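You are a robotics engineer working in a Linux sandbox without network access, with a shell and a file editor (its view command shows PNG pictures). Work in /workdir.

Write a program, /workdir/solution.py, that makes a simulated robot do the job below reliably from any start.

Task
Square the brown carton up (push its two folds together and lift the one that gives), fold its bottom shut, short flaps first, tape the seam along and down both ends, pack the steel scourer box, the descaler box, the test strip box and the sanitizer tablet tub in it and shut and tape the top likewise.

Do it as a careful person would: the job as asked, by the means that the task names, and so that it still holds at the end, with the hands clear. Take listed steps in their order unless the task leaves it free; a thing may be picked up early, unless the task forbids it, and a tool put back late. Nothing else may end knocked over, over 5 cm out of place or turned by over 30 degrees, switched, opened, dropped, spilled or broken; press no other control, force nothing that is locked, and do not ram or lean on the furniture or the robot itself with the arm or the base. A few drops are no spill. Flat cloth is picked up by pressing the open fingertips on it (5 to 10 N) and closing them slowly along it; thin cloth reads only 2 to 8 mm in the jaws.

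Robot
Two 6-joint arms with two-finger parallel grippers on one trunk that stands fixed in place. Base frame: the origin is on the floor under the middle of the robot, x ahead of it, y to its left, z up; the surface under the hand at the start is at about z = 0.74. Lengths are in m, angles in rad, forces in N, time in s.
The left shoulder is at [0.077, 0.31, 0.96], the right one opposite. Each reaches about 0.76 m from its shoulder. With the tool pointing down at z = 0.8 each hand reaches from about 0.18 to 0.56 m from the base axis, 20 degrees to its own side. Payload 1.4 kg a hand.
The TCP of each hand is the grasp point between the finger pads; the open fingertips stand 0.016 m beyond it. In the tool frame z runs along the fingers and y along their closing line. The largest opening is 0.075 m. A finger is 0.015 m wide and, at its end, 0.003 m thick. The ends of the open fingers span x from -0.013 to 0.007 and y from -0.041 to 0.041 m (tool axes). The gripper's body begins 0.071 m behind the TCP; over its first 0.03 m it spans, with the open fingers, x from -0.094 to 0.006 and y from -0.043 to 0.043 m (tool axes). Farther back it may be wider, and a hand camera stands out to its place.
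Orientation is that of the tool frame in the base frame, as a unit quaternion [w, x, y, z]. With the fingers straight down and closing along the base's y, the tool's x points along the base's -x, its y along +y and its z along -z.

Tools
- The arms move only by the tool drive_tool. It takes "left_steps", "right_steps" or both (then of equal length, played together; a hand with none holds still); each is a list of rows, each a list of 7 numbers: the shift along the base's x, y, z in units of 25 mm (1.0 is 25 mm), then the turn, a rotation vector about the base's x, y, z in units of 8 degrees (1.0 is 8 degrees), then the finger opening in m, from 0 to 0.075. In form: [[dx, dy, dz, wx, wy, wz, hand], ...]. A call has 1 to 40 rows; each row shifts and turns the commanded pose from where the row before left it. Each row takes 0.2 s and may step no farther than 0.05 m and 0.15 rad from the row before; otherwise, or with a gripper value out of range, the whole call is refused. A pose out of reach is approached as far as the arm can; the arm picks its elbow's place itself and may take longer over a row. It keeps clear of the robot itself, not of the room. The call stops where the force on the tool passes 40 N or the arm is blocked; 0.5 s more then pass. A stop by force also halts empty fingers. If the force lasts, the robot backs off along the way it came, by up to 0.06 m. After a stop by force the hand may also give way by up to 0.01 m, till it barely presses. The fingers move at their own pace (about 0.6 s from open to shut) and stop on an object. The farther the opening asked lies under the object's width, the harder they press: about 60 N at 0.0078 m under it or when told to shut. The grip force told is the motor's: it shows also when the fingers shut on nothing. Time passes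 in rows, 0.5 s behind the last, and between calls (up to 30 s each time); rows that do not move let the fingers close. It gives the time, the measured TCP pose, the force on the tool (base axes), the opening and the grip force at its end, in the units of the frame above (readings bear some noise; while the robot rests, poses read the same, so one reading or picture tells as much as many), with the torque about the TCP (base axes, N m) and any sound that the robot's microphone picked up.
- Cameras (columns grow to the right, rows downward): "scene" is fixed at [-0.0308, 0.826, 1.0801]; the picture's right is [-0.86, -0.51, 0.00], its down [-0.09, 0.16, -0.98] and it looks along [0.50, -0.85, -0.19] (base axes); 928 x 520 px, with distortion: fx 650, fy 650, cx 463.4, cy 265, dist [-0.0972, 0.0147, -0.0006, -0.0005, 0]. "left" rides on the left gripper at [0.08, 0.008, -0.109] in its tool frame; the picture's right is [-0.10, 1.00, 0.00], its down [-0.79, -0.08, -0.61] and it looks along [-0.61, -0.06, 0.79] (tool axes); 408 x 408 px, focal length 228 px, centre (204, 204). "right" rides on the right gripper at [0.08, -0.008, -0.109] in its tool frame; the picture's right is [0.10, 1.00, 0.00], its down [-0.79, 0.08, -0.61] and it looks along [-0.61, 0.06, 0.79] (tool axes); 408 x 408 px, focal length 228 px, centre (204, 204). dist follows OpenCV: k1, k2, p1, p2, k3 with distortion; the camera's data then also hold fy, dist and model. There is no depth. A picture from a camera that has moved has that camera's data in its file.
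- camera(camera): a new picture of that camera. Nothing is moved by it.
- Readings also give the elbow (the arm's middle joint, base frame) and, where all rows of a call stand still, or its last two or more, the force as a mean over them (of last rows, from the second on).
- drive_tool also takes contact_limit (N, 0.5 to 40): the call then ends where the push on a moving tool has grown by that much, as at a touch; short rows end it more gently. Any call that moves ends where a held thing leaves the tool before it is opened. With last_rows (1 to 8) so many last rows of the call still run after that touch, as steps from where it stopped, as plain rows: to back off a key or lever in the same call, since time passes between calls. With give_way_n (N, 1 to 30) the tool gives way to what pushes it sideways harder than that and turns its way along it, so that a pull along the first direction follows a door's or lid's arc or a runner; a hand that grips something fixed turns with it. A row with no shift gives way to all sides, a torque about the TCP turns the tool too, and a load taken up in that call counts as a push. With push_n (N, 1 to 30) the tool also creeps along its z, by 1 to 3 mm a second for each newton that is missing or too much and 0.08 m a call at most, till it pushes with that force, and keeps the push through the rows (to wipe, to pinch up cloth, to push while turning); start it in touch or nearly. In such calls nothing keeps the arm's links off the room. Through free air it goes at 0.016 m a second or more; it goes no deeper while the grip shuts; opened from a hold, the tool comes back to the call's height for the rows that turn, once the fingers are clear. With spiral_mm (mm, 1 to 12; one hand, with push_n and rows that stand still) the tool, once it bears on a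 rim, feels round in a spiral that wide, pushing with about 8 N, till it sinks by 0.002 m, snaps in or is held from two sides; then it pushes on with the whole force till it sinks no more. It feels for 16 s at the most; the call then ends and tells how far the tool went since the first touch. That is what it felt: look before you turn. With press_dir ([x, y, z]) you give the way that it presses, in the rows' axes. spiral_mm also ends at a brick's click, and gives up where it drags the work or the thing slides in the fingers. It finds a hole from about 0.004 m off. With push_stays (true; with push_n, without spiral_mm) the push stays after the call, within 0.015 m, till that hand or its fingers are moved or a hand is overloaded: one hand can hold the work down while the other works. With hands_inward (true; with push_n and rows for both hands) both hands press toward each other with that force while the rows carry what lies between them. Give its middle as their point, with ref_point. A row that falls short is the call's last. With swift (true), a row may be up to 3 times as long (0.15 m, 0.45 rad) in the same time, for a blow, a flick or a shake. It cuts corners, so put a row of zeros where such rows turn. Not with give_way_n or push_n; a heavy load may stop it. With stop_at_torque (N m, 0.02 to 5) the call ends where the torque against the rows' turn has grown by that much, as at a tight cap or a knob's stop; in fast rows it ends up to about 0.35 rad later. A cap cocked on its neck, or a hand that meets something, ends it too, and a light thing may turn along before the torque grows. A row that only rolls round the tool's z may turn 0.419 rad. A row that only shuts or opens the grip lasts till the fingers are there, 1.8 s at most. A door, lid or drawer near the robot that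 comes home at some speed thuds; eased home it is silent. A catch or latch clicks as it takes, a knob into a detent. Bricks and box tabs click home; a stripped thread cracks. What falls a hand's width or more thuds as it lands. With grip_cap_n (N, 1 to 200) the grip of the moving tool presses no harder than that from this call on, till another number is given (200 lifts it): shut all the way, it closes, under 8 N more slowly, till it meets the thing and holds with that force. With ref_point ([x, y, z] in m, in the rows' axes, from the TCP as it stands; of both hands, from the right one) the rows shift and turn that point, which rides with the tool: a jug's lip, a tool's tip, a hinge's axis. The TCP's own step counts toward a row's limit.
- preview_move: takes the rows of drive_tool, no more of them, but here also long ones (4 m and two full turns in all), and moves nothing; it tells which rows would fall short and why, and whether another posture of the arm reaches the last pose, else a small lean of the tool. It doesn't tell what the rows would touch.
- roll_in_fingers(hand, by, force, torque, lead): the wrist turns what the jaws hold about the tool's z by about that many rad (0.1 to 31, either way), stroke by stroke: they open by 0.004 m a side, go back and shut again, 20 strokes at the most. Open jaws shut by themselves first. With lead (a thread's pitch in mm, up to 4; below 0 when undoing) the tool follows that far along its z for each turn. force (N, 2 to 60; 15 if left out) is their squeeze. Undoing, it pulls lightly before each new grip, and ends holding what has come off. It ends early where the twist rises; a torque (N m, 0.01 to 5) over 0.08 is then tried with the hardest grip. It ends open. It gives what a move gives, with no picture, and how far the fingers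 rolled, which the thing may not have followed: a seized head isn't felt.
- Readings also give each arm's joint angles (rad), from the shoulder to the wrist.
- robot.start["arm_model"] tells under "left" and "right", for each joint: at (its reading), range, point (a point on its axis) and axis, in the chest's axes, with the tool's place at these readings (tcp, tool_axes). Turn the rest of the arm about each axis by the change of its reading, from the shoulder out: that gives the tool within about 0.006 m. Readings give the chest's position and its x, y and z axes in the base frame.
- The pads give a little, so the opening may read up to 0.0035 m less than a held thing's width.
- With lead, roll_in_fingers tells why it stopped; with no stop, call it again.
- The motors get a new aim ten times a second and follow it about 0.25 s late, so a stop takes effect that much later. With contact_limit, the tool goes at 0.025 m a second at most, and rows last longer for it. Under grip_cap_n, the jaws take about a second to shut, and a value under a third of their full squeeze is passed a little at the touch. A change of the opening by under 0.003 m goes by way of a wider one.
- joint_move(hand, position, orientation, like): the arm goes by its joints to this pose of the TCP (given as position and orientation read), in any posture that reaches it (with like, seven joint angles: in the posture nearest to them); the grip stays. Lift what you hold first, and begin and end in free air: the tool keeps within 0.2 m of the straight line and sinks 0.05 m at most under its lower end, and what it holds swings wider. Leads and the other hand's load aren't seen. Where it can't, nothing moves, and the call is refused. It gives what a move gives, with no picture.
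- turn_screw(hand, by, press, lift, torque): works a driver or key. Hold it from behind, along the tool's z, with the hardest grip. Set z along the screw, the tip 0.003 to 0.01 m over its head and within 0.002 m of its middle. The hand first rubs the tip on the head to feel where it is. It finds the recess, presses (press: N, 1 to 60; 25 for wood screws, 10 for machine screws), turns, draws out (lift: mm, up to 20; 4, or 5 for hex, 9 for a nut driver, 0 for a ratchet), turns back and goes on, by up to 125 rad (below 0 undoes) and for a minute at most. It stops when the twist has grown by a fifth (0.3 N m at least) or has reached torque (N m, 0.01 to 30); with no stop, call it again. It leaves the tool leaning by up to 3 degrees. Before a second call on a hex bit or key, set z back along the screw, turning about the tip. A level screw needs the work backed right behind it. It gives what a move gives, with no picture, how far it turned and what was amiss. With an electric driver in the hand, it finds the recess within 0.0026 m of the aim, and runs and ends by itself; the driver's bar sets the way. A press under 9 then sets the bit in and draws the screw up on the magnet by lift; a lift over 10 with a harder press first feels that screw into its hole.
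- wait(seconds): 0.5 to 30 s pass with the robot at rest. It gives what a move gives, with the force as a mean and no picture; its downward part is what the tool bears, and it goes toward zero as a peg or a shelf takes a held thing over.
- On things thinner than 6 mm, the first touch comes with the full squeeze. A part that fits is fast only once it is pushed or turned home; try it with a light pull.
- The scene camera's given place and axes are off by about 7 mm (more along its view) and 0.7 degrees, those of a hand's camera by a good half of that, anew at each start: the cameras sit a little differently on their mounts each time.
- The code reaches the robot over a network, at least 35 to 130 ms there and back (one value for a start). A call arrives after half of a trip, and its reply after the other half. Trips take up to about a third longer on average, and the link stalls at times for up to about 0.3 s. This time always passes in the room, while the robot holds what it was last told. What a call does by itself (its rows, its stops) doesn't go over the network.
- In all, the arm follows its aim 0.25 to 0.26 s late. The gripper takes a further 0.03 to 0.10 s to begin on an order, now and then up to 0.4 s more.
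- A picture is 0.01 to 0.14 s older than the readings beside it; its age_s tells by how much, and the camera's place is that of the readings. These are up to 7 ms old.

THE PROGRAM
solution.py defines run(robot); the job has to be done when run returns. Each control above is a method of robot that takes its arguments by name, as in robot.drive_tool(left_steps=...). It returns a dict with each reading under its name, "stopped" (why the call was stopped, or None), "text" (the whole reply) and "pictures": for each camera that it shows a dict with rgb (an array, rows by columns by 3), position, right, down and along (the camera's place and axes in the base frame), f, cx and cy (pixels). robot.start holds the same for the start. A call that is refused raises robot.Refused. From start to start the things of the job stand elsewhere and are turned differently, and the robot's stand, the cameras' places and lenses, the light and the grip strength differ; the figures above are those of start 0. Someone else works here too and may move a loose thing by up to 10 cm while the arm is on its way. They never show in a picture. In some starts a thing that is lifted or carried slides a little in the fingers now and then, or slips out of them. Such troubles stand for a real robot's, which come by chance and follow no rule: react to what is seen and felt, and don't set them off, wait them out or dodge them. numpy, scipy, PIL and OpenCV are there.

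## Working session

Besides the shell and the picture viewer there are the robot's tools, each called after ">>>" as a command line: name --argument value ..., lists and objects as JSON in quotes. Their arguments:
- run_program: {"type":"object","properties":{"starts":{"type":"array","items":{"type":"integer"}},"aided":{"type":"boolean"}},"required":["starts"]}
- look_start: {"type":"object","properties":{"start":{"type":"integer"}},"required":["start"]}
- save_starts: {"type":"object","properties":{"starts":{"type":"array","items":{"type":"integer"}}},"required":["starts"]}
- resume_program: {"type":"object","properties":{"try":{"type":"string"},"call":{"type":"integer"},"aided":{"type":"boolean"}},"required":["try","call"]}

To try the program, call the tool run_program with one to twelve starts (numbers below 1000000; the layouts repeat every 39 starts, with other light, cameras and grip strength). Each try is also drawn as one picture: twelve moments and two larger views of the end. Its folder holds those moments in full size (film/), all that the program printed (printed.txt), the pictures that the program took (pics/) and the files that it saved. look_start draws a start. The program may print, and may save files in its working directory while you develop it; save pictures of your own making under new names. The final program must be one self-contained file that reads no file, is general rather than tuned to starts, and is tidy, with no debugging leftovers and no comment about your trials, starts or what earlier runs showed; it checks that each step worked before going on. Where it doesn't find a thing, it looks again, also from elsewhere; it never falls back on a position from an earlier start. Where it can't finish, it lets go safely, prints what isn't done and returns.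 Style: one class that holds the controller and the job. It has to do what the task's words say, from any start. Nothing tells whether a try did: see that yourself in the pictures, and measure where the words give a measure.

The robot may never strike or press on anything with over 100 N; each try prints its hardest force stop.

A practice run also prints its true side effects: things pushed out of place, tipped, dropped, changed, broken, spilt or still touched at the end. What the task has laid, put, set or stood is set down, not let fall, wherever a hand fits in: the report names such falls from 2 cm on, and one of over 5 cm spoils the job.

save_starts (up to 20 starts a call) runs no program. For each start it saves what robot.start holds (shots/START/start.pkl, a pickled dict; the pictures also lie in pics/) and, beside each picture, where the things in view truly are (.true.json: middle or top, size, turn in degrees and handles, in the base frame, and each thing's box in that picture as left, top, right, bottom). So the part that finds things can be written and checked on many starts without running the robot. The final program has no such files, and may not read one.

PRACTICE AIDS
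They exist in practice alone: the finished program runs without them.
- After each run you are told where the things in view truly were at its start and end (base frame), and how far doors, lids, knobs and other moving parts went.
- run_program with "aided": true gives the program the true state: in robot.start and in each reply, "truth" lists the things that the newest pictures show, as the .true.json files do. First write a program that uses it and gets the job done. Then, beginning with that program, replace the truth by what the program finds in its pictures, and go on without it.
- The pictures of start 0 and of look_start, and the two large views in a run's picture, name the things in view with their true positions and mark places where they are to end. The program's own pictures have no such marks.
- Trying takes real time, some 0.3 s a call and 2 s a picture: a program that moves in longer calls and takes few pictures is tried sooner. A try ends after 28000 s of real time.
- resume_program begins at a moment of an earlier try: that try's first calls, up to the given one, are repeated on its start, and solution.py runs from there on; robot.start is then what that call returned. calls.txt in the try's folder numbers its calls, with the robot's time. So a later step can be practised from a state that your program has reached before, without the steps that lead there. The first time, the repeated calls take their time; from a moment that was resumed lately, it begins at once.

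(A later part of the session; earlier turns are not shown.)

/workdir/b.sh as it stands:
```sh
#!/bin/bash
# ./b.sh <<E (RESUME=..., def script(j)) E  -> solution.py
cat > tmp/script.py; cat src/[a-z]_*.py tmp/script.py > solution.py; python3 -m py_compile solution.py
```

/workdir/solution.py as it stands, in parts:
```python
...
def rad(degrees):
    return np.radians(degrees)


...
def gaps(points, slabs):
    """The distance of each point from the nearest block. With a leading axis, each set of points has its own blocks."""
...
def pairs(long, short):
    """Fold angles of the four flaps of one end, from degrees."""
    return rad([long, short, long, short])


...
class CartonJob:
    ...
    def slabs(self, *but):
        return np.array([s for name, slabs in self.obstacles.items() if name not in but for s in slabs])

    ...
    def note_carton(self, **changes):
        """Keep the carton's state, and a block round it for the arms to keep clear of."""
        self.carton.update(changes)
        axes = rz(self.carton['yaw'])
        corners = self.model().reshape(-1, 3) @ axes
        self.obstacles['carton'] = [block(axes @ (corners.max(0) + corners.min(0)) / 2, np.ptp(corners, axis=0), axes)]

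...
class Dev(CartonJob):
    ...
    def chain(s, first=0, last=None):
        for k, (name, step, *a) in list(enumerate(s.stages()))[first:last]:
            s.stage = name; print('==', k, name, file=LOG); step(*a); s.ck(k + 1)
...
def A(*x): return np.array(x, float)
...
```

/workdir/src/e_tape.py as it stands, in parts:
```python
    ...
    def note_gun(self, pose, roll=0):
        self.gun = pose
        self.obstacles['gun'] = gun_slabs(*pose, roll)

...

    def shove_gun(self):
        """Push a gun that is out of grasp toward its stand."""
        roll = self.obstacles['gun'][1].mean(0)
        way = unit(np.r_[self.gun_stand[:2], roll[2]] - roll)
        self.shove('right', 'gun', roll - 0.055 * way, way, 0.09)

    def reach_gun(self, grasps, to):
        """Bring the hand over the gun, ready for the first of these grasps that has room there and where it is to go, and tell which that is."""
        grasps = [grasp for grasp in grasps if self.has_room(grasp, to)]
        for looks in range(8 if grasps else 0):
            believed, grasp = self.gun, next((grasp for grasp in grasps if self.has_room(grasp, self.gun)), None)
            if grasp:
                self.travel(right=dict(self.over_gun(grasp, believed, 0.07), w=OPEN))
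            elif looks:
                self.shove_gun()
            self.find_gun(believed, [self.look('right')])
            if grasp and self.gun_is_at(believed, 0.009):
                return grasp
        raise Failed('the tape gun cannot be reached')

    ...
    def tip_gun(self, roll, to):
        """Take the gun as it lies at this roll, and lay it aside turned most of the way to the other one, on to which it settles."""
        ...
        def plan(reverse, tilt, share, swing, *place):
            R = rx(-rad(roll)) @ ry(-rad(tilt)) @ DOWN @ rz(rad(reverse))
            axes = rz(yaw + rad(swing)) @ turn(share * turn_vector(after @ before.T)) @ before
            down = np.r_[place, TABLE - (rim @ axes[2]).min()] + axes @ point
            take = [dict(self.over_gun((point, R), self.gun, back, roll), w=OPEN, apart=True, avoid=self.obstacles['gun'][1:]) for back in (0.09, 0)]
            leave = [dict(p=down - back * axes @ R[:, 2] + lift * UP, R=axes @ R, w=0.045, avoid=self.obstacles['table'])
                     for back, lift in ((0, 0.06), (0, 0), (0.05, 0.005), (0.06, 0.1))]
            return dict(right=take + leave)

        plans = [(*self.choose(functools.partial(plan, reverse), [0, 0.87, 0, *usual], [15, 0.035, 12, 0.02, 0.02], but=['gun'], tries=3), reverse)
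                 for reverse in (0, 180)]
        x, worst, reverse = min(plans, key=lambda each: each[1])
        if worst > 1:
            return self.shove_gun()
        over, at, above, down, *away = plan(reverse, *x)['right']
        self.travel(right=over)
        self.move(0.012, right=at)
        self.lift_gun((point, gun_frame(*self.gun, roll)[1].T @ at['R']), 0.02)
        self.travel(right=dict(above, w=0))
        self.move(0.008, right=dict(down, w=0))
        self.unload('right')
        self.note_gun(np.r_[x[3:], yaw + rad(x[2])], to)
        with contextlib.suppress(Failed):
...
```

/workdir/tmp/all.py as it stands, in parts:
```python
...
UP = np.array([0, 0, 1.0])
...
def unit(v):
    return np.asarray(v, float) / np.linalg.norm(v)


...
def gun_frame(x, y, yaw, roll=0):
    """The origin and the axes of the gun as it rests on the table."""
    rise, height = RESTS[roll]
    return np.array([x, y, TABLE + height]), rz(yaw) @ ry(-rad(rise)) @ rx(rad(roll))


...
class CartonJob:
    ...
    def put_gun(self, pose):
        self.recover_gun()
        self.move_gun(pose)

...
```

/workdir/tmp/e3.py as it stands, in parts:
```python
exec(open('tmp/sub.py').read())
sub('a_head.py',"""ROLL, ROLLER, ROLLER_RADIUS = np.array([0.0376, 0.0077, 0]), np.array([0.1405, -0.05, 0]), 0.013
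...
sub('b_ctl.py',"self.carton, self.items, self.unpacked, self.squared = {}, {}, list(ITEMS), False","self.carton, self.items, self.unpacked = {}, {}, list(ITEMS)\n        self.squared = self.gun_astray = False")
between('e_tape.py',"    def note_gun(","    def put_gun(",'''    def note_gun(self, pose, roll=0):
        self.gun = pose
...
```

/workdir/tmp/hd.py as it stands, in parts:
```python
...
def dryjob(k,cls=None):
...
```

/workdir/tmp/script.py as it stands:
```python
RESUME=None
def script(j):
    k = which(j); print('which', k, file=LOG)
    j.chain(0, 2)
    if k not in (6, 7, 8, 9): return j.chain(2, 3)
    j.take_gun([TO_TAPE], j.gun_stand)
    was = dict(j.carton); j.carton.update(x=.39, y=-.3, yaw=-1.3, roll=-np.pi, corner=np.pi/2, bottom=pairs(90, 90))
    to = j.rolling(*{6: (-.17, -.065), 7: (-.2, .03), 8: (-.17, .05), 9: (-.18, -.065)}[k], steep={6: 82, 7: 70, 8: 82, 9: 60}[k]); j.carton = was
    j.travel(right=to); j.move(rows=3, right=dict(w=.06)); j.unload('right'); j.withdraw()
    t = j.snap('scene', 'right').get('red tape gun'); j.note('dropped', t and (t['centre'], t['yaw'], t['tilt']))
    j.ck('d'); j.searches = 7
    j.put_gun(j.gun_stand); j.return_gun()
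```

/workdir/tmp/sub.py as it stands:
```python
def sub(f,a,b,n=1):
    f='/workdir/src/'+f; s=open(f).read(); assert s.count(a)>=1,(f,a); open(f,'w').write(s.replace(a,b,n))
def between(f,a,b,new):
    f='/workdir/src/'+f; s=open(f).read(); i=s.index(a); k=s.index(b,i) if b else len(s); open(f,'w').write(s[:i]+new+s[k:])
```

>>> run_program --starts '[6,7,8,9,53]' --aided true

```text
start 6: the program ran to its end; ended at 228 s after 111 calls; force stops 0; side effects: none; picture: runs/079_start6/film.png
truly, at the start (base frame, m): brown carton middle [0.514, -0.179, 0.742], turned -101.0 degrees; steel scourer box middle [0.301, 0.073, 0.762], turned -54.0 degrees; brown carton inside top [0.465, -0.17, 0.828], turned -101.0 degrees; descaler box middle [0.503, 0.048, 0.758], turned 115.0 degrees; test strip box middle [0.399, 0.024, 0.753], turned 85.0 degrees; sanitizer tablet tub middle [0.66, 0.04, 0.762], turned 142.0 degrees; blue tea towel middle [0.432, 0.252, 0.764], its own corners [[0.37, 0.348, 0.742], [0.388, 0.217, 0.741], [0.412, 0.15, 0.742], [0.568, 0.331, 0.742]], 27% lying open; brown carton front bottom flap middle [0.417, -0.161, 0.742], turned to 0.0 degrees (shut 90.0, open 0.0); brown carton left bottom flap middle [0.427, -0.127, 0.749], turned to 0.0 degrees (shut 90.0, open 0.0); brown carton back bottom flap middle [0.385, -0.328, 0.752], turned to 0.0 degrees (shut 90.0, open 0.0); brown carton right bottom flap middle [0.383, -0.363, 0.745], turned to -0.0 degrees (shut 90.0, open 0.0); brown carton left wall middle [0.52, -0.145, 0.749], turned to 2.0 degrees (shut 90.0, open 0.0); brown carton back wall middle [0.482, -0.346, 0.752], turned to 178.0 degrees (shut 90.0, open 0.0); brown carton left top flap middle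 [0.614, -0.162, 0.749], turned to 0.0 degrees (shut 90.0, open 0.0); brown carton front top flap middle [0.611, -0.198, 0.742], turned to 0.0 degrees (shut 90.0, open 0.0); brown carton back top flap middle [0.579, -0.364, 0.752], turned to 0.0 degrees (shut 90.0, open 0.0)
truly, at the end (base frame, m): brown carton middle [0.514, -0.179, 0.742], turned -101.0 degrees; steel scourer box middle [0.301, 0.073, 0.762], turned -54.0 degrees; brown carton inside top [0.465, -0.169, 0.829], turned -101.0 degrees; descaler box middle [0.503, 0.048, 0.758], turned 115.0 degrees; test strip box middle [0.399, 0.024, 0.753], turned 85.0 degrees; sanitizer tablet tub middle [0.66, 0.04, 0.762], turned 142.0 degrees; brown carton right bottom flap middle [0.383, -0.363, 0.745], turned to 0.1 degrees (shut 90.0, open 0.0); brown carton back bottom flap middle [0.385, -0.327, 0.751], turned to 0.3 degrees (shut 90.0, open 0.0); red tape gun middle [0.449, -0.595, 0.769], turned -1.0 degrees; brown carton back wall middle [0.482, -0.346, 0.752], turned to 178.0 degrees (shut 90.0, open 0.0); blue tea towel middle [0.432, 0.252, 0.764], its own corners [[0.37, 0.348, 0.742], [0.388, 0.217, 0.741], [0.412, 0.15, 0.742], [0.568, 0.331, 0.742]], 27% lying open; brown carton back top flap middle [0.58, -0.364, 0.751], turned to 0.3 degrees (shut 90.0, open 0.0)
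truly, parts that move: brown carton front bottom flap turns from 90 (shut) to 0 (open) degrees: 0 at the start, -0.1 to 0 on the way, -0 at the end; brown carton left bottom flap turns from 90 (shut) to 0 (open) degrees: 0 at the start, 0 to 0.4 on the way, 0.4 at the end; brown carton back bottom flap turns from 90 (shut) to 0 (open) degrees: 0 at the start, 0 to 0.3 on the way, 0.3 at the end; brown carton right bottom flap turns from 90 (shut) to 0 (open) degrees: -0 at the start, -0 to 0.1 on the way, 0.1 at the end; brown carton left wall turns from 90 (shut) to 0 (open) degrees: 2 at the start, 2 to 2 on the way, 2 at the end; brown carton back wall turns from 90 (shut) to 0 (open) degrees: 178 at the start, 178 to 178 on the way, 178 at the end; brown carton left top flap turns from 90 (shut) to 0 (open) degrees: 0 at the start, 0 to 0.4 on the way, 0.4 at the end; brown carton front top flap turns from 90 (shut) to 0 (open) degrees: 0 at the start, -0.1 to 0 on the way, -0 at the end
done 111

start 7: the program ran to its end; ended at 226 s after 107 calls; force stops 0; side effects: none; picture: runs/079_start7/film.png
truly, at the start (base frame, m): brown carton middle [0.444, -0.068, 0.742], turned -73.0 degrees; steel scourer box middle [0.309, 0.153, 0.762], turned 62.0 degrees; brown carton inside top [0.397, -0.083, 0.828], turned -73.0 degrees; descaler box middle [0.52, 0.12, 0.758], turned 162.0 degrees; test strip box middle [0.413, 0.133, 0.753], turned 142.0 degrees; sanitizer tablet tub middle [0.681, 0.059, 0.762], turned 50.0 degrees; brown carton left bottom flap middle [0.343, -0.063, 0.749], turned to 0.0 degrees (shut 90.0, open 0.0); brown carton front bottom flap middle [0.35, -0.098, 0.742], turned to 0.0 degrees (shut 90.0,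 open 0.0); brown carton left wall middle [0.434, -0.035, 0.749], turned to 2.0 degrees (shut 90.0, open 0.0); brown carton back bottom flap middle [0.401, -0.26, 0.752], turned to 0.0 degrees (shut 90.0, open 0.0); brown carton back wall middle [0.495, -0.23, 0.752], turned to 178.0 degrees (shut 90.0, open 0.0); brown carton right bottom flap middle [0.415, -0.292, 0.745], turned to -0.0 degrees (shut 90.0, open 0.0); brown carton left top flap middle [0.524, -0.006, 0.749], turned to 0.0 degrees (shut 90.0, open 0.0); brown carton front top flap middle [0.538, -0.039, 0.742], turned to 0.0 degrees (shut 90.0, open 0.0); brown carton right wall middle [0.505, -0.264, 0.745], turned to 2.0 degrees (shut 90.0, open 0.0); blue tea towel middle [0.432, 0.352, 0.764], its own corners [[0.37, 0.448, 0.742], [0.388, 0.317, 0.741], [0.412, 0.25, 0.742], [0.568, 0.431, 0.742]], 27% lying open
truly, at the end (base frame, m): brown carton middle [0.444, -0.068, 0.742], turned -73.0 degrees; steel scourer box middle [0.309, 0.153, 0.762], turned 62.0 degrees; brown carton inside top [0.397, -0.083, 0.828], turned -73.0 degrees; descaler box middle [0.52, 0.12, 0.758], turned 162.0 degrees; test strip box middle [0.413, 0.133, 0.753], turned 142.0 degrees; sanitizer tablet tub middle [0.681, 0.059, 0.762], turned 50.0 degrees; blue tea towel middle [0.432, 0.352, 0.764], its own corners [[0.37, 0.448, 0.742], [0.388, 0.317, 0.741], [0.412, 0.25, 0.742], [0.568, 0.431, 0.742]], 27% lying open; red tape gun middle [0.499, -0.48, 0.769], turned 7.0 degrees; brown carton right bottom flap middle [0.415, -0.292, 0.745], turned to -0.0 degrees (shut 90.0, open 0.0); brown carton back bottom flap middle [0.401, -0.26, 0.752], turned to 0.0 degrees (shut 90.0, open 0.0); brown carton right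 wall middle [0.505, -0.264, 0.745], turned to 2.0 degrees (shut 90.0, open 0.0); brown carton back wall middle [0.495, -0.23, 0.752], turned to 178.0 degrees (shut 90.0, open 0.0)
truly, parts that move: brown carton left bottom flap turns from 90 (shut) to 0 (open) degrees: 0 at the start, 0 to 0 on the way, 0 at the end; brown carton front bottom flap turns from 90 (shut) to 0 (open) degrees: 0 at the start, 0 to 0 on the way, 0 at the end; brown carton left wall turns from 90 (shut) to 0 (open) degrees: 2 at the start, 2 to 2 on the way, 2 at the end; brown carton back bottom flap turns from 90 (shut) to 0 (open) degrees: 0 at the start, 0 to 0 on the way, 0 at the end; brown carton back wall turns from 90 (shut) to 0 (open) degrees: 178 at the start, 178 to 178 on the way, 178 at the end; brown carton right bottom flap turns from 90 (shut) to 0 (open) degrees: -0 at the start, -0 to -0 on the way, -0 at the end; brown carton left top flap turns from 90 (shut) to 0 (open) degrees: 0 at the start, 0 to 0 on the way, 0 at the end; brown carton front top flap turns from 90 (shut) to 0 (open) degrees: 0 at the start, 0 to 0 on the way, 0 at the end
done 107

start 8: the program ran to its end; ended at 216 s after 105 calls; force stops 0; side effects: none; picture: runs/079_start8/film.png
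truly, at the start (base frame, m): brown carton middle [0.39, -0.165, 0.742], turned -90.0 degrees; steel scourer box middle [0.263, 0.018, 0.762], turned 106.0 degrees; brown carton inside top [0.34, -0.165, 0.828], turned -90.0 degrees; descaler box middle [0.454, 0.034, 0.758], turned -130.0 degrees; test strip box middle [0.321, 0.119, 0.753], turned -21.0 degrees; sanitizer tablet tub middle [0.557, 0.027, 0.762], turned -147.0 degrees; brown carton front bottom flap middle [0.291, -0.165, 0.742], turned to 0.0 degrees (shut 90.0, open 0.0); brown carton left bottom flap middle [0.295, -0.13, 0.749], turned to 0.0 degrees (shut 90.0, open 0.0); brown carton back bottom flap middle [0.291, -0.335, 0.752], turned to 0.0 degrees (shut 90.0, open 0.0); brown carton left wall middle [0.39, -0.13, 0.749], turned to 2.0 degrees (shut 90.0, open 0.0); brown carton back wall middle [0.39, -0.335, 0.752], turned to 178.0 degrees (shut 90.0, open 0.0); brown carton front top flap middle [0.489, -0.165, 0.742], turned to 0.0 degrees (shut 90.0, open 0.0); brown carton left top flap middle [0.485, -0.13, 0.749], turned to 0.0 degrees (shut 90.0, open 0.0); brown carton back top flap middle [0.489, -0.335, 0.752], turned to 0.0 degrees (shut 90.0, open 0.0); blue tea towel middle [0.382, 0.302, 0.764], its own corners [[0.32, 0.398, 0.742], [0.338, 0.267, 0.741], [0.362, 0.2, 0.742], [0.518, 0.381, 0.742]], 27% lying open; red tape gun middle [0.399, -0.54, 0.769], turned 0.0 degrees
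truly, at the end (base frame, m): brown carton middle [0.39, -0.164, 0.742], turned -90.0 degrees; steel scourer box middle [0.263, 0.018, 0.762], turned 106.0 degrees; brown carton inside top [0.34, -0.164, 0.829], turned -90.0 degrees; descaler box middle [0.454, 0.034, 0.758], turned -130.0 degrees; test strip box middle [0.321, 0.119, 0.753], turned -21.0 degrees; sanitizer tablet tub middle [0.557, 0.027, 0.762], turned -147.0 degrees; red tape gun middle [0.401, -0.545, 0.769], turned 0.0 degrees; brown carton back wall middle [0.39, -0.334, 0.752], turned to 178.0 degrees (shut 90.0, open 0.0); brown carton back bottom flap middle [0.291, -0.334, 0.751], turned to 0.3 degrees (shut 90.0, open 0.0); blue tea towel middle [0.382, 0.302, 0.764], its own corners [[0.32, 0.398, 0.742], [0.338, 0.267, 0.741], [0.362, 0.2, 0.742], [0.518, 0.381, 0.742]], 27% lying open; brown carton back top flap middle [0.489, -0.334, 0.751], turned to 0.5 degrees (shut 90.0, open 0.0)
truly, parts that move: brown carton front bottom flap turns from 90 (shut) to 0 (open) degrees: 0 at the start, 0 to 0.1 on the way, 0.1 at the end; brown carton left bottom flap turns from 90 (shut) to 0 (open) degrees: 0 at the start, 0 to 0.3 on the way, 0.3 at the end; brown carton back bottom flap turns from 90 (shut) to 0 (open) degrees: 0 at the start, 0 to 0.3 on the way, 0.3 at the end; brown carton left wall turns from 90 (shut) to 0 (open) degrees: 2 at the start, 2 to 2 on the way, 2 at the end; brown carton back wall turns from 90 (shut) to 0 (open) degrees: 178 at the start, 178 to 178 on the way, 178 at the end; brown carton front top flap turns from 90 (shut) to 0 (open) degrees: 0 at the start, -0.2 to 0 on the way, -0.2 at the end; brown carton left top flap turns from 90 (shut) to 0 (open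) degrees: 0 at the start, 0 to 0.5 on the way, 0.5 at the end; brown carton back top flap turns from 90 (shut) to 0 (open) degrees: 0 at the start, 0 to 0.5 on the way, 0.5 at the end
done 105

start 9: the program ran to its end; ended at 246 s after 117 calls; force stops 0; side effects: none; picture: runs/079_start9/film.png
truly, at the start (base frame, m): brown carton middle [0.479, -0.122, 0.742], turned -93.0 degrees; steel scourer box middle [0.326, 0.113, 0.762], turned 102.0 degrees; brown carton inside top [0.429, -0.119, 0.828], turned -93.0 degrees; descaler box middle [0.714, 0.029, 0.758], turned -22.0 degrees; test strip box middle [0.433, 0.109, 0.753], turned 174.0 degrees; sanitizer tablet tub middle [0.568, 0.116, 0.762], turned -48.0 degrees; brown carton front bottom flap middle [0.38, -0.116, 0.742], turned to 0.0 degrees (shut 90.0, open 0.0); brown carton left bottom flap middle [0.386, -0.082, 0.749], turned to 0.0 degrees (shut 90.0, open 0.0); brown carton back bottom flap middle [0.37, -0.286, 0.752], turned to 0.0 degrees (shut 90.0, open 0.0); brown carton right bottom flap middle [0.372, -0.321, 0.745], turned to -0.0 degrees (shut 90.0, open 0.0); brown carton left wall middle [0.481, -0.087, 0.749], turned to 2.0 degrees (shut 90.0, open 0.0); brown carton back wall middle [0.469, -0.292, 0.752], turned to 178.0 degrees (shut 90.0, open 0.0); brown carton right wall middle [0.467, -0.327, 0.745], turned to 2.0 degrees (shut 90.0, open 0.0); blue tea towel middle [0.432, 0.352, 0.764], its own corners [[0.37, 0.448, 0.742], [0.388, 0.317, 0.741], [0.412, 0.25, 0.742], [0.568, 0.431, 0.742]], 27% lying open; brown carton front top flap middle [0.577, -0.128, 0.742], turned to 0.0 degrees (shut 90.0, open 0.0); brown carton left top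 flap middle [0.575, -0.093, 0.749], turned to 0.0 degrees (shut 90.0, open 0.0)
truly, at the end (base frame, m): brown carton middle [0.485, -0.074, 0.742], turned -96.0 degrees; steel scourer box middle [0.326, 0.113, 0.762], turned 102.0 degrees; brown carton inside top [0.436, -0.069, 0.828], turned -96.0 degrees; descaler box middle [0.714, 0.029, 0.758], turned -22.0 degrees; test strip box middle [0.433, 0.109, 0.753], turned 174.0 degrees; sanitizer tablet tub middle [0.568, 0.116, 0.762], turned -48.0 degrees; blue tea towel middle [0.432, 0.352, 0.764], its own corners [[0.37, 0.448, 0.742], [0.388, 0.317, 0.741], [0.412, 0.25, 0.742], [0.568, 0.431, 0.742]], 27% lying open; red tape gun middle [0.483, -0.485, 0.769], turned 1.0 degrees; brown carton right bottom flap middle [0.369, -0.268, 0.745], turned to 0.1 degrees (shut 90.0, open 0.0); brown carton right wall middle [0.463, -0.278, 0.745], turned to 2.0 degrees (shut 90.0, open 0.0); brown carton back bottom flap middle [0.369, -0.233, 0.752], turned to 0.0 degrees (shut 90.0, open 0.0); brown carton back wall middle [0.467, -0.243, 0.752], turned to 178.0 degrees (shut 90.0, open 0.0); brown carton right top flap middle [0.558, -0.288, 0.745], turned to -0.0 degrees (shut 90.0, open 0.0)
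truly, parts that move: brown carton front bottom flap turns from 90 (shut) to 0 (open) degrees: 0 at the start, 0 to 0.2 on the way, 0.2 at the end; brown carton left bottom flap turns from 90 (shut) to 0 (open) degrees: 0 at the start, 0 to 0 on the way, 0 at the end; brown carton back bottom flap turns from 90 (shut) to 0 (open) degrees: 0 at the start, 0 to 0 on the way, 0 at the end; brown carton right bottom flap turns from 90 (shut) to 0 (open) degrees: -0 at the start, -0 to 0.1 on the way, 0.1 at the end; brown carton left wall turns from 90 (shut) to 0 (open) degrees: 2 at the start, 2 to 2 on the way, 2 at the end; brown carton back wall turns from 90 (shut) to 0 (open) degrees: 178 at the start, 178 to 178 on the way, 178 at the end; brown carton right wall turns from 90 (shut) to 0 (open) degrees: 2 at the start, 2 to 2 on the way, 2 at the end; brown carton front top flap turns from 90 (shut) to 0 (open) degrees: 0 at the start, 0 to 0 on the way, 0 at the end
done 117

start 53: the program ran to its end; ended at 176 s after 76 calls; force stops 0; side effects: none; picture: runs/079_start53/film.png
truly, at the start (base frame, m): steel scourer box middle [0.206, 0.098, 0.762], turned 92.0 degrees; brown carton inside top [0.293, -0.184, 0.828], turned -112.0 degrees; descaler box middle [0.538, -0.008, 0.758], turned -128.0 degrees; test strip box middle [0.297, 0.118, 0.753], turned 84.0 degrees; sanitizer tablet tub middle [0.308, -0.002, 0.762], turned -3.0 degrees; brown carton left bottom flap middle [0.264, -0.135, 0.749], turned to 0.0 degrees (shut 90.0, open 0.0); brown carton back wall middle [0.276, -0.36, 0.752], turned to 178.0 degrees (shut 90.0, open 0.0); brown carton back top flap middle [0.368, -0.397, 0.752], turned to 0.0 degrees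 (shut 90.0, open 0.0); brown carton back bottom flap middle [0.184, -0.324, 0.752], turned to 0.0 degrees (shut 90.0, open 0.0); brown carton left wall middle [0.352, -0.17, 0.749], turned to 2.0 degrees (shut 90.0, open 0.0); brown carton front bottom flap middle [0.247, -0.166, 0.742], turned to 0.0 degrees (shut 90.0, open 0.0); brown carton front top flap middle [0.431, -0.239, 0.742], turned to 0.0 degrees (shut 90.0, open 0.0); brown carton left top flap middle [0.44, -0.205, 0.749], turned to 0.0 degrees (shut 90.0, open 0.0); blue tea towel middle [0.332, 0.302, 0.764], its own corners [[0.27, 0.398, 0.742], [0.288, 0.267, 0.741], [0.312, 0.2, 0.742], [0.468, 0.381, 0.742]], 27% lying open; red tape gun middle [0.384, -0.525, 0.769], turned -7.0 degrees; carton leaflet middle [0.705, -0.325, 0.873], turned -93.0 degrees
truly, at the end (base frame, m): brown carton middle [0.397, -0.223, 0.742], turned -107.0 degrees; steel scourer box middle [0.206, 0.098, 0.762], turned 92.0 degrees; descaler box middle [0.538, -0.008, 0.758], turned -128.0 degrees; test strip box middle [0.297, 0.118, 0.753], turned 84.0 degrees; sanitizer tablet tub middle [0.307, 0.012, 0.762], turned -2.0 degrees; brown carton back bottom flap middle [0.305, -0.186, 0.915], turned to 0.2 degrees (shut 90.0, open 0.0); brown carton back wall middle [0.399, -0.215, 0.915], turned to 87.4 degrees (shut 90.0, open 0.0); brown carton right bottom flap middle [0.272, -0.308, 0.828], turned to 0.1 degrees (shut 90.0, open 0.0); brown carton left bottom flap middle [0.342, -0.076, 0.829], turned to 1.3 degrees (shut 90.0, open 0.0); brown carton left wall middle [0.433, -0.102, 0.829], turned to 92.6 degrees (shut 90.0, open 0.0); brown carton right wall middle [0.362, -0.335, 0.829], turned to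 92.6 degrees (shut 90.0, open 0.0); brown carton back top flap middle [0.494, -0.244, 0.916], turned to -0.6 degrees (shut 90.0, open 0.0); brown carton left top flap middle [0.524, -0.13, 0.829], turned to 0.1 degrees (shut 90.0, open 0.0); brown carton front bottom flap middle [0.302, -0.194, 0.742], turned to 0.2 degrees (shut 90.0, open 0.0); brown carton right top flap middle [0.453, -0.363, 0.828], turned to 0.5 degrees (shut 90.0, open 0.0); blue tea towel middle [0.332, 0.302, 0.764], its own corners [[0.27, 0.398, 0.742], [0.288, 0.267, 0.741], [0.312, 0.2, 0.742], [0.468, 0.381, 0.742]], 27% lying open
truly, parts that move: brown carton left bottom flap turns from 90 (shut) to 0 (open) degrees: 0 at the start, 0 to 1.3 on the way, 1.3 at the end; brown carton back wall turns from 90 (shut) to 0 (open) degrees: 178 at the start, 45 to 178 on the way, 87.4 at the end; brown carton back top flap turns from 90 (shut) to 0 (open) degrees: 0 at the start, -3.1 to 0 on the way, -0.6 at the end; brown carton back bottom flap turns from 90 (shut) to 0 (open) degrees: 0 at the start, 0 to 0.2 on the way, 0.2 at the end; brown carton left wall turns from 90 (shut) to 0 (open) degrees: 2 at the start, 2 to 135 on the way, 92.6 at the end; brown carton front bottom flap turns from 90 (shut) to 0 (open) degrees: 0 at the start, 0 to 0.3 on the way, 0.2 at the end; brown carton front top flap turns from 90 (shut) to 0 (open) degrees: 0 at the start, 0 to 0 on the way, 0 at the end; brown carton left top flap turns from 90 (shut) to 0 (open) degrees: 0 at the start, 0 to 0.1 on the way, 0.1 at the end
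done 76
```

```bash
cd /workdir; for s in 6 7 8 9; do echo "== $s"; sed -n '/dropped/,$p' runs/079_start$s/log.txt | grep -v "plan \|gun True" | cut -c1-170; done; echo; sed -n '/== 2/,$p' runs/079_start53/log.txt | cut -c1-200 | head -30; cat tmp/dry10.txt | cut -c1-250; cat tmp/da.sh
```

```text
== 6
   55 dropped ([0.509, -0.584, 0.773], 102.0, 9)
CK d 55 t=118
   63 seek 0 8 calls [508, -595] 103 true [509, -584, 773] 102.0 tilt 9
   66 shove 1 None r [-1, -2, -4]
   72 seek 0 6 calls [460, -639] 139 true [460, -629, 769] 140.0 tilt 0
   80 lift_gun take_gun w 0.0219
   93 lift_gun take_gun w 0.0219
   103 lift_gun take_gun w 0.0219
== 7
   51 dropped ([0.535, -0.629, 0.769], 77.0, 0)
CK d 51 t=110
   59 seek 0 8 calls [535, -634] 78 true [535, -629, 769] 77.0 tilt 0
   62 shove 1 None r [0, 1, -4]
   68 seek 0 6 calls [464, -640] 114 true [465, -634, 769] 113.0 tilt 0
   76 lift_gun take_gun w 0.0218
   89 lift_gun take_gun w 0.0218
   99 lift_gun take_gun w 0.0218
== 8
   50 dropped None
CK d 50 t=110
   56 seek 0 6 calls [576, -628] 137 true [568, -624, 769] 137.0 tilt 0
   59 shove 1 None r [-3, 1, -8]
   65 seek 0 6 calls [479, -623] 149 true [471, -618, 769] 149.0 tilt 0
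   73 lift_gun take_gun w 0.0218
   85 lift_gun take_gun w 0.0218
   97 lift_gun take_gun w 0.0218
== 9
   50 dropped ([0.588, -0.64, 0.769], 113.0, 0)
CK d 50 t=107
   58 seek 0 8 calls [587, -648] 114 true [588, -640, 769] 113.0 tilt 0
   61 shove 1 None r [1, 3, -6]
   67 seek 0 6 calls [478, -622] 115 true [482, -614, 769] 115.0 tilt 0
   69 shove 1 None r [0, 1, -6]
   75 seek 0 6 calls [383, -606] 128 true [385, -598, 769] 128.0 tilt 0
   83 lift_gun take_gun w 0.022
   97 lift_gun take_gun w 0.022
   109 lift_gun take_gun w 0.022

== 2 squaring the carton up
   42 carton True 0 0.93 0.4s at [304, -285] [-109, -90, 2] [0, 1, 1, 1] moved [-4, -2] 3
   42    true: err [-1, 0] [0, 0] z 0 {}
   42 plan plan_squaring 0.00769 -0.03 8.94e-17 13 -31 1.13e-17 18 -40 15.9 0.686 0.379 4.9 | 0.15 1.3s 
   44 square_up 1 2 l [1, 1, 0] r [0, 0, 0]
   52 seat False h [14] l [-8, -1, -3] r [-33, -6, 5] z [0]
   58 seat True h [12] l [-8, -1, -2] r [-3, 6, 0] z [-2]
   59 press_open 3 8 l [-3, -6, 3] r [4, 3, -4]
   60 press_open 8 11 l [-3, -2, -1] r [2, -1, -5]
   61 square_up 11 12 l [-2, -1, -1] r [1, -3, -5]
   62 square_up 12 13 l [-2, -1, -1] r [0, -3, -3]
   63 square_up 13 14 l [-2, 9, -18] r [1, -3, -1]
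   64 square_up 14 15 l [-6, 9, -19] r [0, -3, 0]
   65 square_up 15 16 l [-6, 3, -16] r [-1, 0, 4]
   66 square_up 16 17 l [-2, 0, -5] r [-1, 6, 3]
   67 square_up 17 18 l [-3, 0, -4] r [1, 9, 1]
   68 square_up 18 19 l [-3, 0, -4] r [-3, -8, -9]
   69 square_up 19 20 l [-3, 0, -4] r [-6, -16, -4]
   71 square_up 20 None l [-1, 0, -2] r [4, 4, -1]
   76 carton True 0 0.92 1.6s at [399, -222] [-106, -90, 93] [0, 0, 0, 0] moved [-10, -17] 2
   76    true: err [1, -3] [1, 0] z 0 {'left wall': 93}
CK 3 76 t=174
25 ok spot [386, -100] -75 11s sim 275
5 ok spot [399, -100] -74 11s sim 265
3 ok spot [390, -200] -74 9s sim 245
36 ok spot [390, -200] -74 10s sim 244
#!/bin/bash
# da.sh first last [layouts]
a=$1; b=$2; shift 2; L=(${@:-$(seq 0 38 | grep -v '^12$')}); n=${#L[@]}
(timeout ${TO:-150} python3 tmp/dryall.py $a $b ${L[@]:0:$((n/2))} > tmp/d0.txt 2>&1 &  timeout ${TO:-150} python3 tmp/dryall.py $a $b ${L[@]:$((n/2))} > tmp/d1.txt 2>&1; wait); cat tmp/d0.txt tmp/d1.txt | cut -c1-230
```

```bash
cd /workdir; ./b.sh <<'E'
RESUME=('078_start7','d')
def script(j):
    j.searches = 8
    j.put_gun(j.gun_stand)
E
sed -n 49,51p runs/078_start7/calls.txt; grep -c . runs/078_start7/calls.txt
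```

```text
49 109.3 s camera
50 112.7 s drive_tool
51 112.8 s camera
116
```

>>> resume_program --try "078_start7" --call 49 --aided true

```text
start 7: the program ran to its end; ended at 258 s after 51 calls; force stops 0; side effects: none; picture: runs/080_start7/film.png
truly, at the start (base frame, m): brown carton middle [0.444, -0.068, 0.742], turned -73.0 degrees; steel scourer box middle [0.309, 0.153, 0.762], turned 62.0 degrees; brown carton inside top [0.397, -0.083, 0.828], turned -73.0 degrees; descaler box middle [0.52, 0.12, 0.758], turned 162.0 degrees; test strip box middle [0.413, 0.133, 0.753], turned 142.0 degrees; sanitizer tablet tub middle [0.681, 0.059, 0.762], turned 50.0 degrees; brown carton left bottom flap middle [0.343, -0.063, 0.749], turned to 0.0 degrees (shut 90.0, open 0.0); brown carton front bottom flap middle [0.35, -0.098, 0.742], turned to 0.0 degrees (shut 90.0, open 0.0); brown carton left wall middle [0.434, -0.035, 0.749], turned to 2.0 degrees (shut 90.0, open 0.0); brown carton back bottom flap middle [0.401, -0.26, 0.752], turned to 0.0 degrees (shut 90.0, open 0.0); brown carton back wall middle [0.495, -0.23, 0.752], turned to 178.0 degrees (shut 90.0, open 0.0); brown carton right bottom flap middle [0.415, -0.292, 0.745], turned to -0.0 degrees (shut 90.0, open 0.0); brown carton left top flap middle [0.524, -0.006, 0.749], turned to 0.0 degrees (shut 90.0, open 0.0); brown carton front top flap middle [0.538, -0.039, 0.742], turned to 0.0 degrees (shut 90.0, open 0.0); brown carton right wall middle [0.505, -0.264, 0.745], turned to 2.0 degrees (shut 90.0, open 0.0); blue tea towel middle [0.432, 0.352, 0.764], its own corners [[0.37, 0.448, 0.742], [0.388, 0.317, 0.741], [0.412, 0.25, 0.742], [0.568, 0.431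, 0.742]], 27% lying open
truly, at the end (base frame, m): brown carton middle [0.444, -0.068, 0.742], turned -73.0 degrees; steel scourer box middle [0.309, 0.153, 0.762], turned 62.0 degrees; brown carton inside top [0.397, -0.083, 0.828], turned -73.0 degrees; descaler box middle [0.52, 0.12, 0.758], turned 162.0 degrees; test strip box middle [0.413, 0.133, 0.753], turned 142.0 degrees; sanitizer tablet tub middle [0.681, 0.059, 0.762], turned 50.0 degrees; red tape gun middle [0.383, -0.632, 0.767], turned 114.0 degrees; brown carton right bottom flap middle [0.415, -0.292, 0.745], turned to -0.0 degrees (shut 90.0, open 0.0); brown carton back bottom flap middle [0.401, -0.26, 0.752], turned to 0.0 degrees (shut 90.0, open 0.0); brown carton right wall middle [0.505, -0.264, 0.745], turned to 2.0 degrees (shut 90.0, open 0.0); brown carton back wall middle [0.495, -0.23, 0.752], turned to 178.0 degrees (shut 90.0, open 0.0); blue tea towel middle [0.432, 0.352, 0.764], its own corners [[0.37, 0.448, 0.742], [0.388, 0.317, 0.741], [0.412, 0.25, 0.742], [0.568, 0.431, 0.742]], 27% lying open; brown carton right top flap middle [0.596, -0.236, 0.745], turned to -0.0 degrees (shut 90.0, open 0.0); brown carton back top flap middle [0.589, -0.201, 0.752], turned to 0.0 degrees (shut 90.0, open 0.0)
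truly, parts that move: brown carton left bottom flap turns from 90 (shut) to 0 (open) degrees: 0 at the start, 0 to 0 on the way, 0 at the end; brown carton front bottom flap turns from 90 (shut) to 0 (open) degrees: 0 at the start, 0 to 0 on the way, 0 at the end; brown carton left wall turns from 90 (shut) to 0 (open) degrees: 2 at the start, 2 to 2 on the way, 2 at the end; brown carton back bottom flap turns from 90 (shut) to 0 (open) degrees: 0 at the start, 0 to 0 on the way, 0 at the end; brown carton back wall turns from 90 (shut) to 0 (open) degrees: 178 at the start, 178 to 178 on the way, 178 at the end; brown carton right bottom flap turns from 90 (shut) to 0 (open) degrees: -0 at the start, -0 to -0 on the way, -0 at the end; brown carton left top flap turns from 90 (shut) to 0 (open) degrees: 0 at the start, 0 to 0 on the way, 0 at the end; brown carton front top flap turns from 90 (shut) to 0 (open) degrees: 0 at the start, 0 to 0 on the way, 0 at the end
END 100 laying the tape gun ready Failed('the tape gun cannot be taken up again')
```

```bash
cd /workdir; head -50 runs/080_start7/log.txt | cut -c1-190
```

```text
   55 seek 180 6 calls [372, -605] 105 true [370, -601, 767] 104.0 tilt 176
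   55 plan tip_gun -6.25 0.8 14.8 0.435 -0.656 | 5.21 0.3s r joints [1, 5] 5.2; r things [3, 4] 1.2
   55 plan tip_gun -29.7 0.8 14.5 0.441 -0.662 | 1.25 0.3s r things [3, 15] 1.2; r joints [4, 3] 0.2
   56 plan shove 61.1 -1.87 7.02 | 0.00 0.0s 
   58 shove 1 None r [1, -2, -1]
   66 seek 180 8 calls [455, -707] 90 true [450, -701, 767] 88.0 tilt 176
   66 plan tip_gun -17.1 0.8 -4.41 0.438 -0.651 | 3.34 0.2s r joints [1, 5] 3.3; r things [1, 17] 2.2
   66 plan tip_gun -30 0.8 10.3 0.445 -0.664 | 4.67 0.4s r joints [1, 2] 4.7; r things [3, 15] 1.2
   66 plan shove 53.6 -0.0308 -0.159 | 0.01 0.0s 
   68 shove 1 None r [-1, -1, -5]
   74 seek 180 6 calls [389, -651] 122 true [388, -647, 769] 122.0 tilt 180
   74 plan tip_gun -4.27 0.8 14.3 0.434 -0.655 | 7.35 0.3s r joints [1, 5] 7.4; r things [3, 4] 1.3
   74 plan tip_gun -29.8 0.8 14.2 0.441 -0.662 | 1.25 0.3s r things [3, 15] 1.2; r joints [4, 3] 0.2
   74 plan shove 60 0 0 | 0.00 0.0s 
   76 shove 1 None r [-1, 3, -5]
   82 seek 180 6 calls [412, -571] 110 true [412, -566, 767] 109.0 tilt 176
   82 plan tip_gun -6.27 0.8 14.5 0.435 -0.657 | 4.99 0.3s r joints [1, 5] 5.0; r things [3, 4] 1.2
   82 plan tip_gun -29.8 0.8 14.3 0.441 -0.662 | 1.25 0.4s r things [3, 15] 1.2; r joints [4, 3] 0.2
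   82 plan shove 60 0 0 | 0.00 0.0s 
   84 shove 1 None r [-2, -1, -4]
   90 seek 180 6 calls [389, -645] 122 true [387, -640, 767] 121.0 tilt 176
   90 plan tip_gun -3.83 0.8 14.2 0.434 -0.655 | 7.28 0.2s r joints [0, 5] 7.3; r things [3, 4] 1.3
   90 plan tip_gun -29.8 0.8 14.4 0.441 -0.662 | 1.25 0.3s r things [3, 15] 1.2; r joints [4, 3] 0.2
   90 plan shove 60 0 0 | 0.00 0.0s 
   92 shove 1 None r [2, 2, -5]
   98 seek 180 6 calls [413, -559] 112 true [412, -554, 767] 110.0 tilt 176
   98 plan tip_gun -6.35 0.8 14.6 0.435 -0.657 | 4.98 0.3s r joints [1, 5] 5.0; r things [3, 4] 1.2
   98 plan tip_gun -29.8 0.8 14.4 0.441 -0.662 | 1.25 0.4s r things [3, 15] 1.2; r joints [4, 3] 0.2
   98 plan shove 60 0 0 | 0.00 0.0s 
   100 shove 1 None r [-3, 0, -5]
Traceback (most recent call last):
  File "solution.py", line 2228, in run
    try: script(j); print('done', j.robot.n)
         ~~~~~~^^^
  File "solution.py", line 2233, in script
    j.put_gun(j.gun_stand)
    ~~~~~~~~~^^^^^^^^^^^^^
  File "solution.py", line 1612, in put_gun
    self.recover_gun()
    ~~~~~~~~~~~~~~~~^^
  File "solution.py", line 1604, in recover_gun
    raise Failed('the tape gun cannot be taken up again')
<run_path>.Failed: the tape gun cannot be taken up again
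```

```bash
cd /workdir; python3 - <<'E'
exec(open('tmp/sub.py').read())
sub('e_tape.py',"((0, 0.06), (0, 0), (0.05, 0.005), (0.06, 0.1))","((0, 0.06), (0, 0.006), (0.05, 0.01), (0.06, 0.1))")
E
cat > tmp/t13.py <<'E'
exec(open('/workdir/tmp/hd.py').read())
class D(Dev):
    def shove(s,hand,name,edge,way,far): s.log+='s'
k=8
for x,y in ((.37,-.6),(.45,-.7),(.51,-.45),(.53,-.62))[int(sys.argv[1])::2]:
 for roll in (90,-90,180):
  print(k,x,y,roll,end=': ')
  for yaw in (60,85,105,130):
    j=dryjob(k,D); j.log=''; j.chain(1,2); j.squared=True; j.note_carton(x=.39,y=-.2,yaw=-1.3,corner=np.pi/2,roll=-np.pi,bottom=pairs(90,90)); j.note_gun(A(x,y,rad(yaw)),roll); j.worst={}
    if gaps(j.obstacles['gun'].reshape(-1,3),j.slabs('gun','table')).min()<0: print('-',end=' '); continue
    try: j.tip_gun(roll,90*(roll==180)); print('ok'+j.log,end=' ')
    except Failed as e: print('F'+j.log+str(e)[9:22],end=' ')
  print(flush=True)
E
for k in 0 1; do timeout 100 python3 tmp/t13.py $k > tmp/t8_$k.txt 2>&1 & done; wait; cat tmp/t8_[01].txt; cat src/[a-z]_*.py tmp/script.py > solution.py
```

```text
8 0.37 -0.6 90: ok ok oks oks 
8 0.37 -0.6 -90: ok ok oks oks 
8 0.37 -0.6 180: ok ok ok ok 
8 0.51 -0.45 90: ok - - - 
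8 0.51 -0.45 -90: ok ok oks oks 
8 0.51 -0.45 180: ok - - ok 
8 0.45 -0.7 90: oks oks oks oks 
8 0.45 -0.7 -90: oks oks oks oks 
8 0.45 -0.7 180: oks oks oks oks 
8 0.53 -0.62 90: oks oks oks oks 
8 0.53 -0.62 -90: oks oks oks oks 
8 0.53 -0.62 180: oks oks oks oks 
```

```bash
cd /workdir; python3 - <<'E'
exec(open('tmp/sub.py').read())
between('e_tape.py',"    def shove_gun(self):","    def reach_gun",'''    def shove_gun(self, roll=0):
        """Push a gun that is out of grasp toward its stand, or over on to its plate if it stands on its rim."""
        hub = self.obstacles['gun'][1].mean(0)
        if abs(roll) == 90:
            way = -gun_frame(*self.gun, roll)[1][:, 2]
            self.shove('right', 'gun', hub - 0.027 * way + 0.035 * UP, way, 0.07)
        else:
            way = unit(np.r_[self.gun_stand[:2], hub[2]] - hub)
            self.shove('right', 'gun', hub - 0.055 * way, way, 0.09)

''')
sub('e_tape.py',"            return self.shove_gun()\n        over","            return self.shove_gun(roll)\n        over")
E
./b.sh <<'E'
RESUME=('078_start7','d')
def script(j):
    j.searches = 9
    tip = j.tip_gun
    j.tip_gun = lambda roll, to: j.shove_gun(roll) if abs(roll) == 90 else tip(roll, to)
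    j.put_gun(j.gun_stand)
E
```

```text
(no output)
```

>>> resume_program --try "078_start7" --call 49 --aided true

```text
start 7: the program ran to its end; ended at 290 s after 71 calls; force stops 0; side effects: none; picture: runs/081_start7/film.png
truly, at the start (base frame, m): brown carton middle [0.444, -0.068, 0.742], turned -73.0 degrees; steel scourer box middle [0.309, 0.153, 0.762], turned 62.0 degrees; brown carton inside top [0.397, -0.083, 0.828], turned -73.0 degrees; descaler box middle [0.52, 0.12, 0.758], turned 162.0 degrees; test strip box middle [0.413, 0.133, 0.753], turned 142.0 degrees; sanitizer tablet tub middle [0.681, 0.059, 0.762], turned 50.0 degrees; brown carton left bottom flap middle [0.343, -0.063, 0.749], turned to 0.0 degrees (shut 90.0, open 0.0); brown carton front bottom flap middle [0.35, -0.098, 0.742], turned to 0.0 degrees (shut 90.0, open 0.0); brown carton left wall middle [0.434, -0.035, 0.749], turned to 2.0 degrees (shut 90.0, open 0.0); brown carton back bottom flap middle [0.401, -0.26, 0.752], turned to 0.0 degrees (shut 90.0, open 0.0); brown carton back wall middle [0.495, -0.23, 0.752], turned to 178.0 degrees (shut 90.0, open 0.0); brown carton right bottom flap middle [0.415, -0.292, 0.745], turned to -0.0 degrees (shut 90.0, open 0.0); brown carton left top flap middle [0.524, -0.006, 0.749], turned to 0.0 degrees (shut 90.0, open 0.0); brown carton front top flap middle [0.538, -0.039, 0.742], turned to 0.0 degrees (shut 90.0, open 0.0); brown carton right wall middle [0.505, -0.264, 0.745], turned to 2.0 degrees (shut 90.0, open 0.0); blue tea towel middle [0.432, 0.352, 0.764], its own corners [[0.37, 0.448, 0.742], [0.388, 0.317, 0.741], [0.412, 0.25, 0.742], [0.568, 0.431, 0.742]], 27% lying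 open
truly, at the end (base frame, m): descaler box middle [0.52, 0.12, 0.758], turned 162.0 degrees; sanitizer tablet tub middle [0.681, 0.059, 0.762], turned 50.0 degrees; red tape gun middle [0.468, -0.659, 0.767], turned 48.0 degrees; blue tea towel middle [0.432, 0.352, 0.764], its own corners [[0.37, 0.448, 0.742], [0.388, 0.317, 0.741], [0.412, 0.25, 0.742], [0.568, 0.431, 0.742]], 27% lying open; brown carton back bottom flap middle [0.401, -0.26, 0.752], turned to 0.0 degrees (shut 90.0, open 0.0)
truly, parts that move: brown carton left bottom flap turns from 90 (shut) to 0 (open) degrees: 0 at the start, 0 to 0 on the way, 0 at the end; brown carton front bottom flap turns from 90 (shut) to 0 (open) degrees: 0 at the start, 0 to 0 on the way, 0 at the end; brown carton left wall turns from 90 (shut) to 0 (open) degrees: 2 at the start, 2 to 2 on the way, 2 at the end; brown carton back bottom flap turns from 90 (shut) to 0 (open) degrees: 0 at the start, 0 to 0 on the way, 0 at the end; brown carton back wall turns from 90 (shut) to 0 (open) degrees: 178 at the start, 178 to 178 on the way, 178 at the end; brown carton right bottom flap turns from 90 (shut) to 0 (open) degrees: -0 at the start, -0 to -0 on the way, -0 at the end; brown carton left top flap turns from 90 (shut) to 0 (open) degrees: 0 at the start, 0 to 0 on the way, 0 at the end; brown carton front top flap turns from 90 (shut) to 0 (open) degrees: 0 at the start, 0 to 0 on the way, 0 at the end
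END 120 laying the tape gun ready Failed('the tape gun cannot be taken up again')
```

```bash
cd /workdir; head -50 runs/081_start7/log.txt | cut -c1-190
```

```text
   55 seek 180 6 calls [372, -605] 105 true [370, -601, 767] 104.0 tilt 176
   55 plan tip_gun -7.13 0.8 13.9 0.435 -0.656 | 5.19 0.2s r joints [1, 5] 5.2; r things [1, 17] 1.2
   55 plan tip_gun -24.9 0.8 13.1 0.437 -0.658 | 0.50 0.3s 
   62 lift_gun tip_gun w 0.0218
   66 tip_gun 0 1 r [-4, 10, -22]
   67 tip_gun 1 2 r [2, 1, 0]
   73 seek 180 6 calls [477, -668] 49 true [475, -663, 767] 48.0 tilt 176
   73 plan tip_gun -10 0.8 12.2 0.44 -0.659 | 2.98 0.2s r joints [0, 2] 3.0; r things [1, 17] 1.6
   73 plan tip_gun -30 0.8 7.54 0.445 -0.662 | 2.83 0.3s r joints [0, 2] 2.8; r things [3, 15] 0.5
   74 plan shove 49.9 0.0207 -0.292 | 0.01 0.1s 
   76 shove 1 None r [1, 4, -5]
   82 seek 180 6 calls [386, -645] 69 true [386, -635, 767] 70.0 tilt 176
   82 plan tip_gun -4.3 0.8 13 0.434 -0.655 | 1.37 0.3s r joints [1, 5] 1.4; r things [1, 17] 0.8
   82 plan tip_gun -24.9 0.8 13.1 0.437 -0.658 | 0.50 0.4s 
   89 lift_gun tip_gun w 0.0218
   93 tip_gun 0 1 r [-3, 12, -22]
   94 tip_gun 1 2 r [3, 0, 3]
   100 seek 180 6 calls [472, -668] 46 true [470, -661, 767] 45.0 tilt 176
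   100 plan tip_gun -6.59 0.8 13.3 0.436 -0.656 | 2.53 0.3s r joints [0, 2] 2.5; r things [1, 17] 1.1
   100 plan tip_gun -27 0.8 11.4 0.441 -0.66 | 2.49 0.2s r joints [0, 2] 2.5; r things [3, 15] 0.5
   100 plan shove 50.2 0.0101 -0.234 | 0.01 0.0s 
   102 shove 1 None r [0, 7, -5]
   108 seek 180 6 calls [383, -641] 66 true [383, -631, 767] 66.0 tilt 176
   108 plan tip_gun -3.08 0.8 12.7 0.434 -0.654 | 1.01 0.2s r joints [0, 5] 1.0; r things [1, 17] 0.6
   108 plan tip_gun -25 0.8 13 0.437 -0.658 | 0.50 0.3s 
   115 lift_gun tip_gun w 0.0218
   119 tip_gun 0 1 r [-5, 10, -22]
   120 tip_gun 1 2 r [1, 0, 3]
Traceback (most recent call last):
  File "solution.py", line 2232, in run
    try: script(j); print('done', j.robot.n)
         ~~~~~~^^^
  File "solution.py", line 2239, in script
    j.put_gun(j.gun_stand)
    ~~~~~~~~~^^^^^^^^^^^^^
  File "solution.py", line 1616, in put_gun
    self.recover_gun()
    ~~~~~~~~~~~~~~~~^^
  File "solution.py", line 1608, in recover_gun
    raise Failed('the tape gun cannot be taken up again')
<run_path>.Failed: the tape gun cannot be taken up again
```

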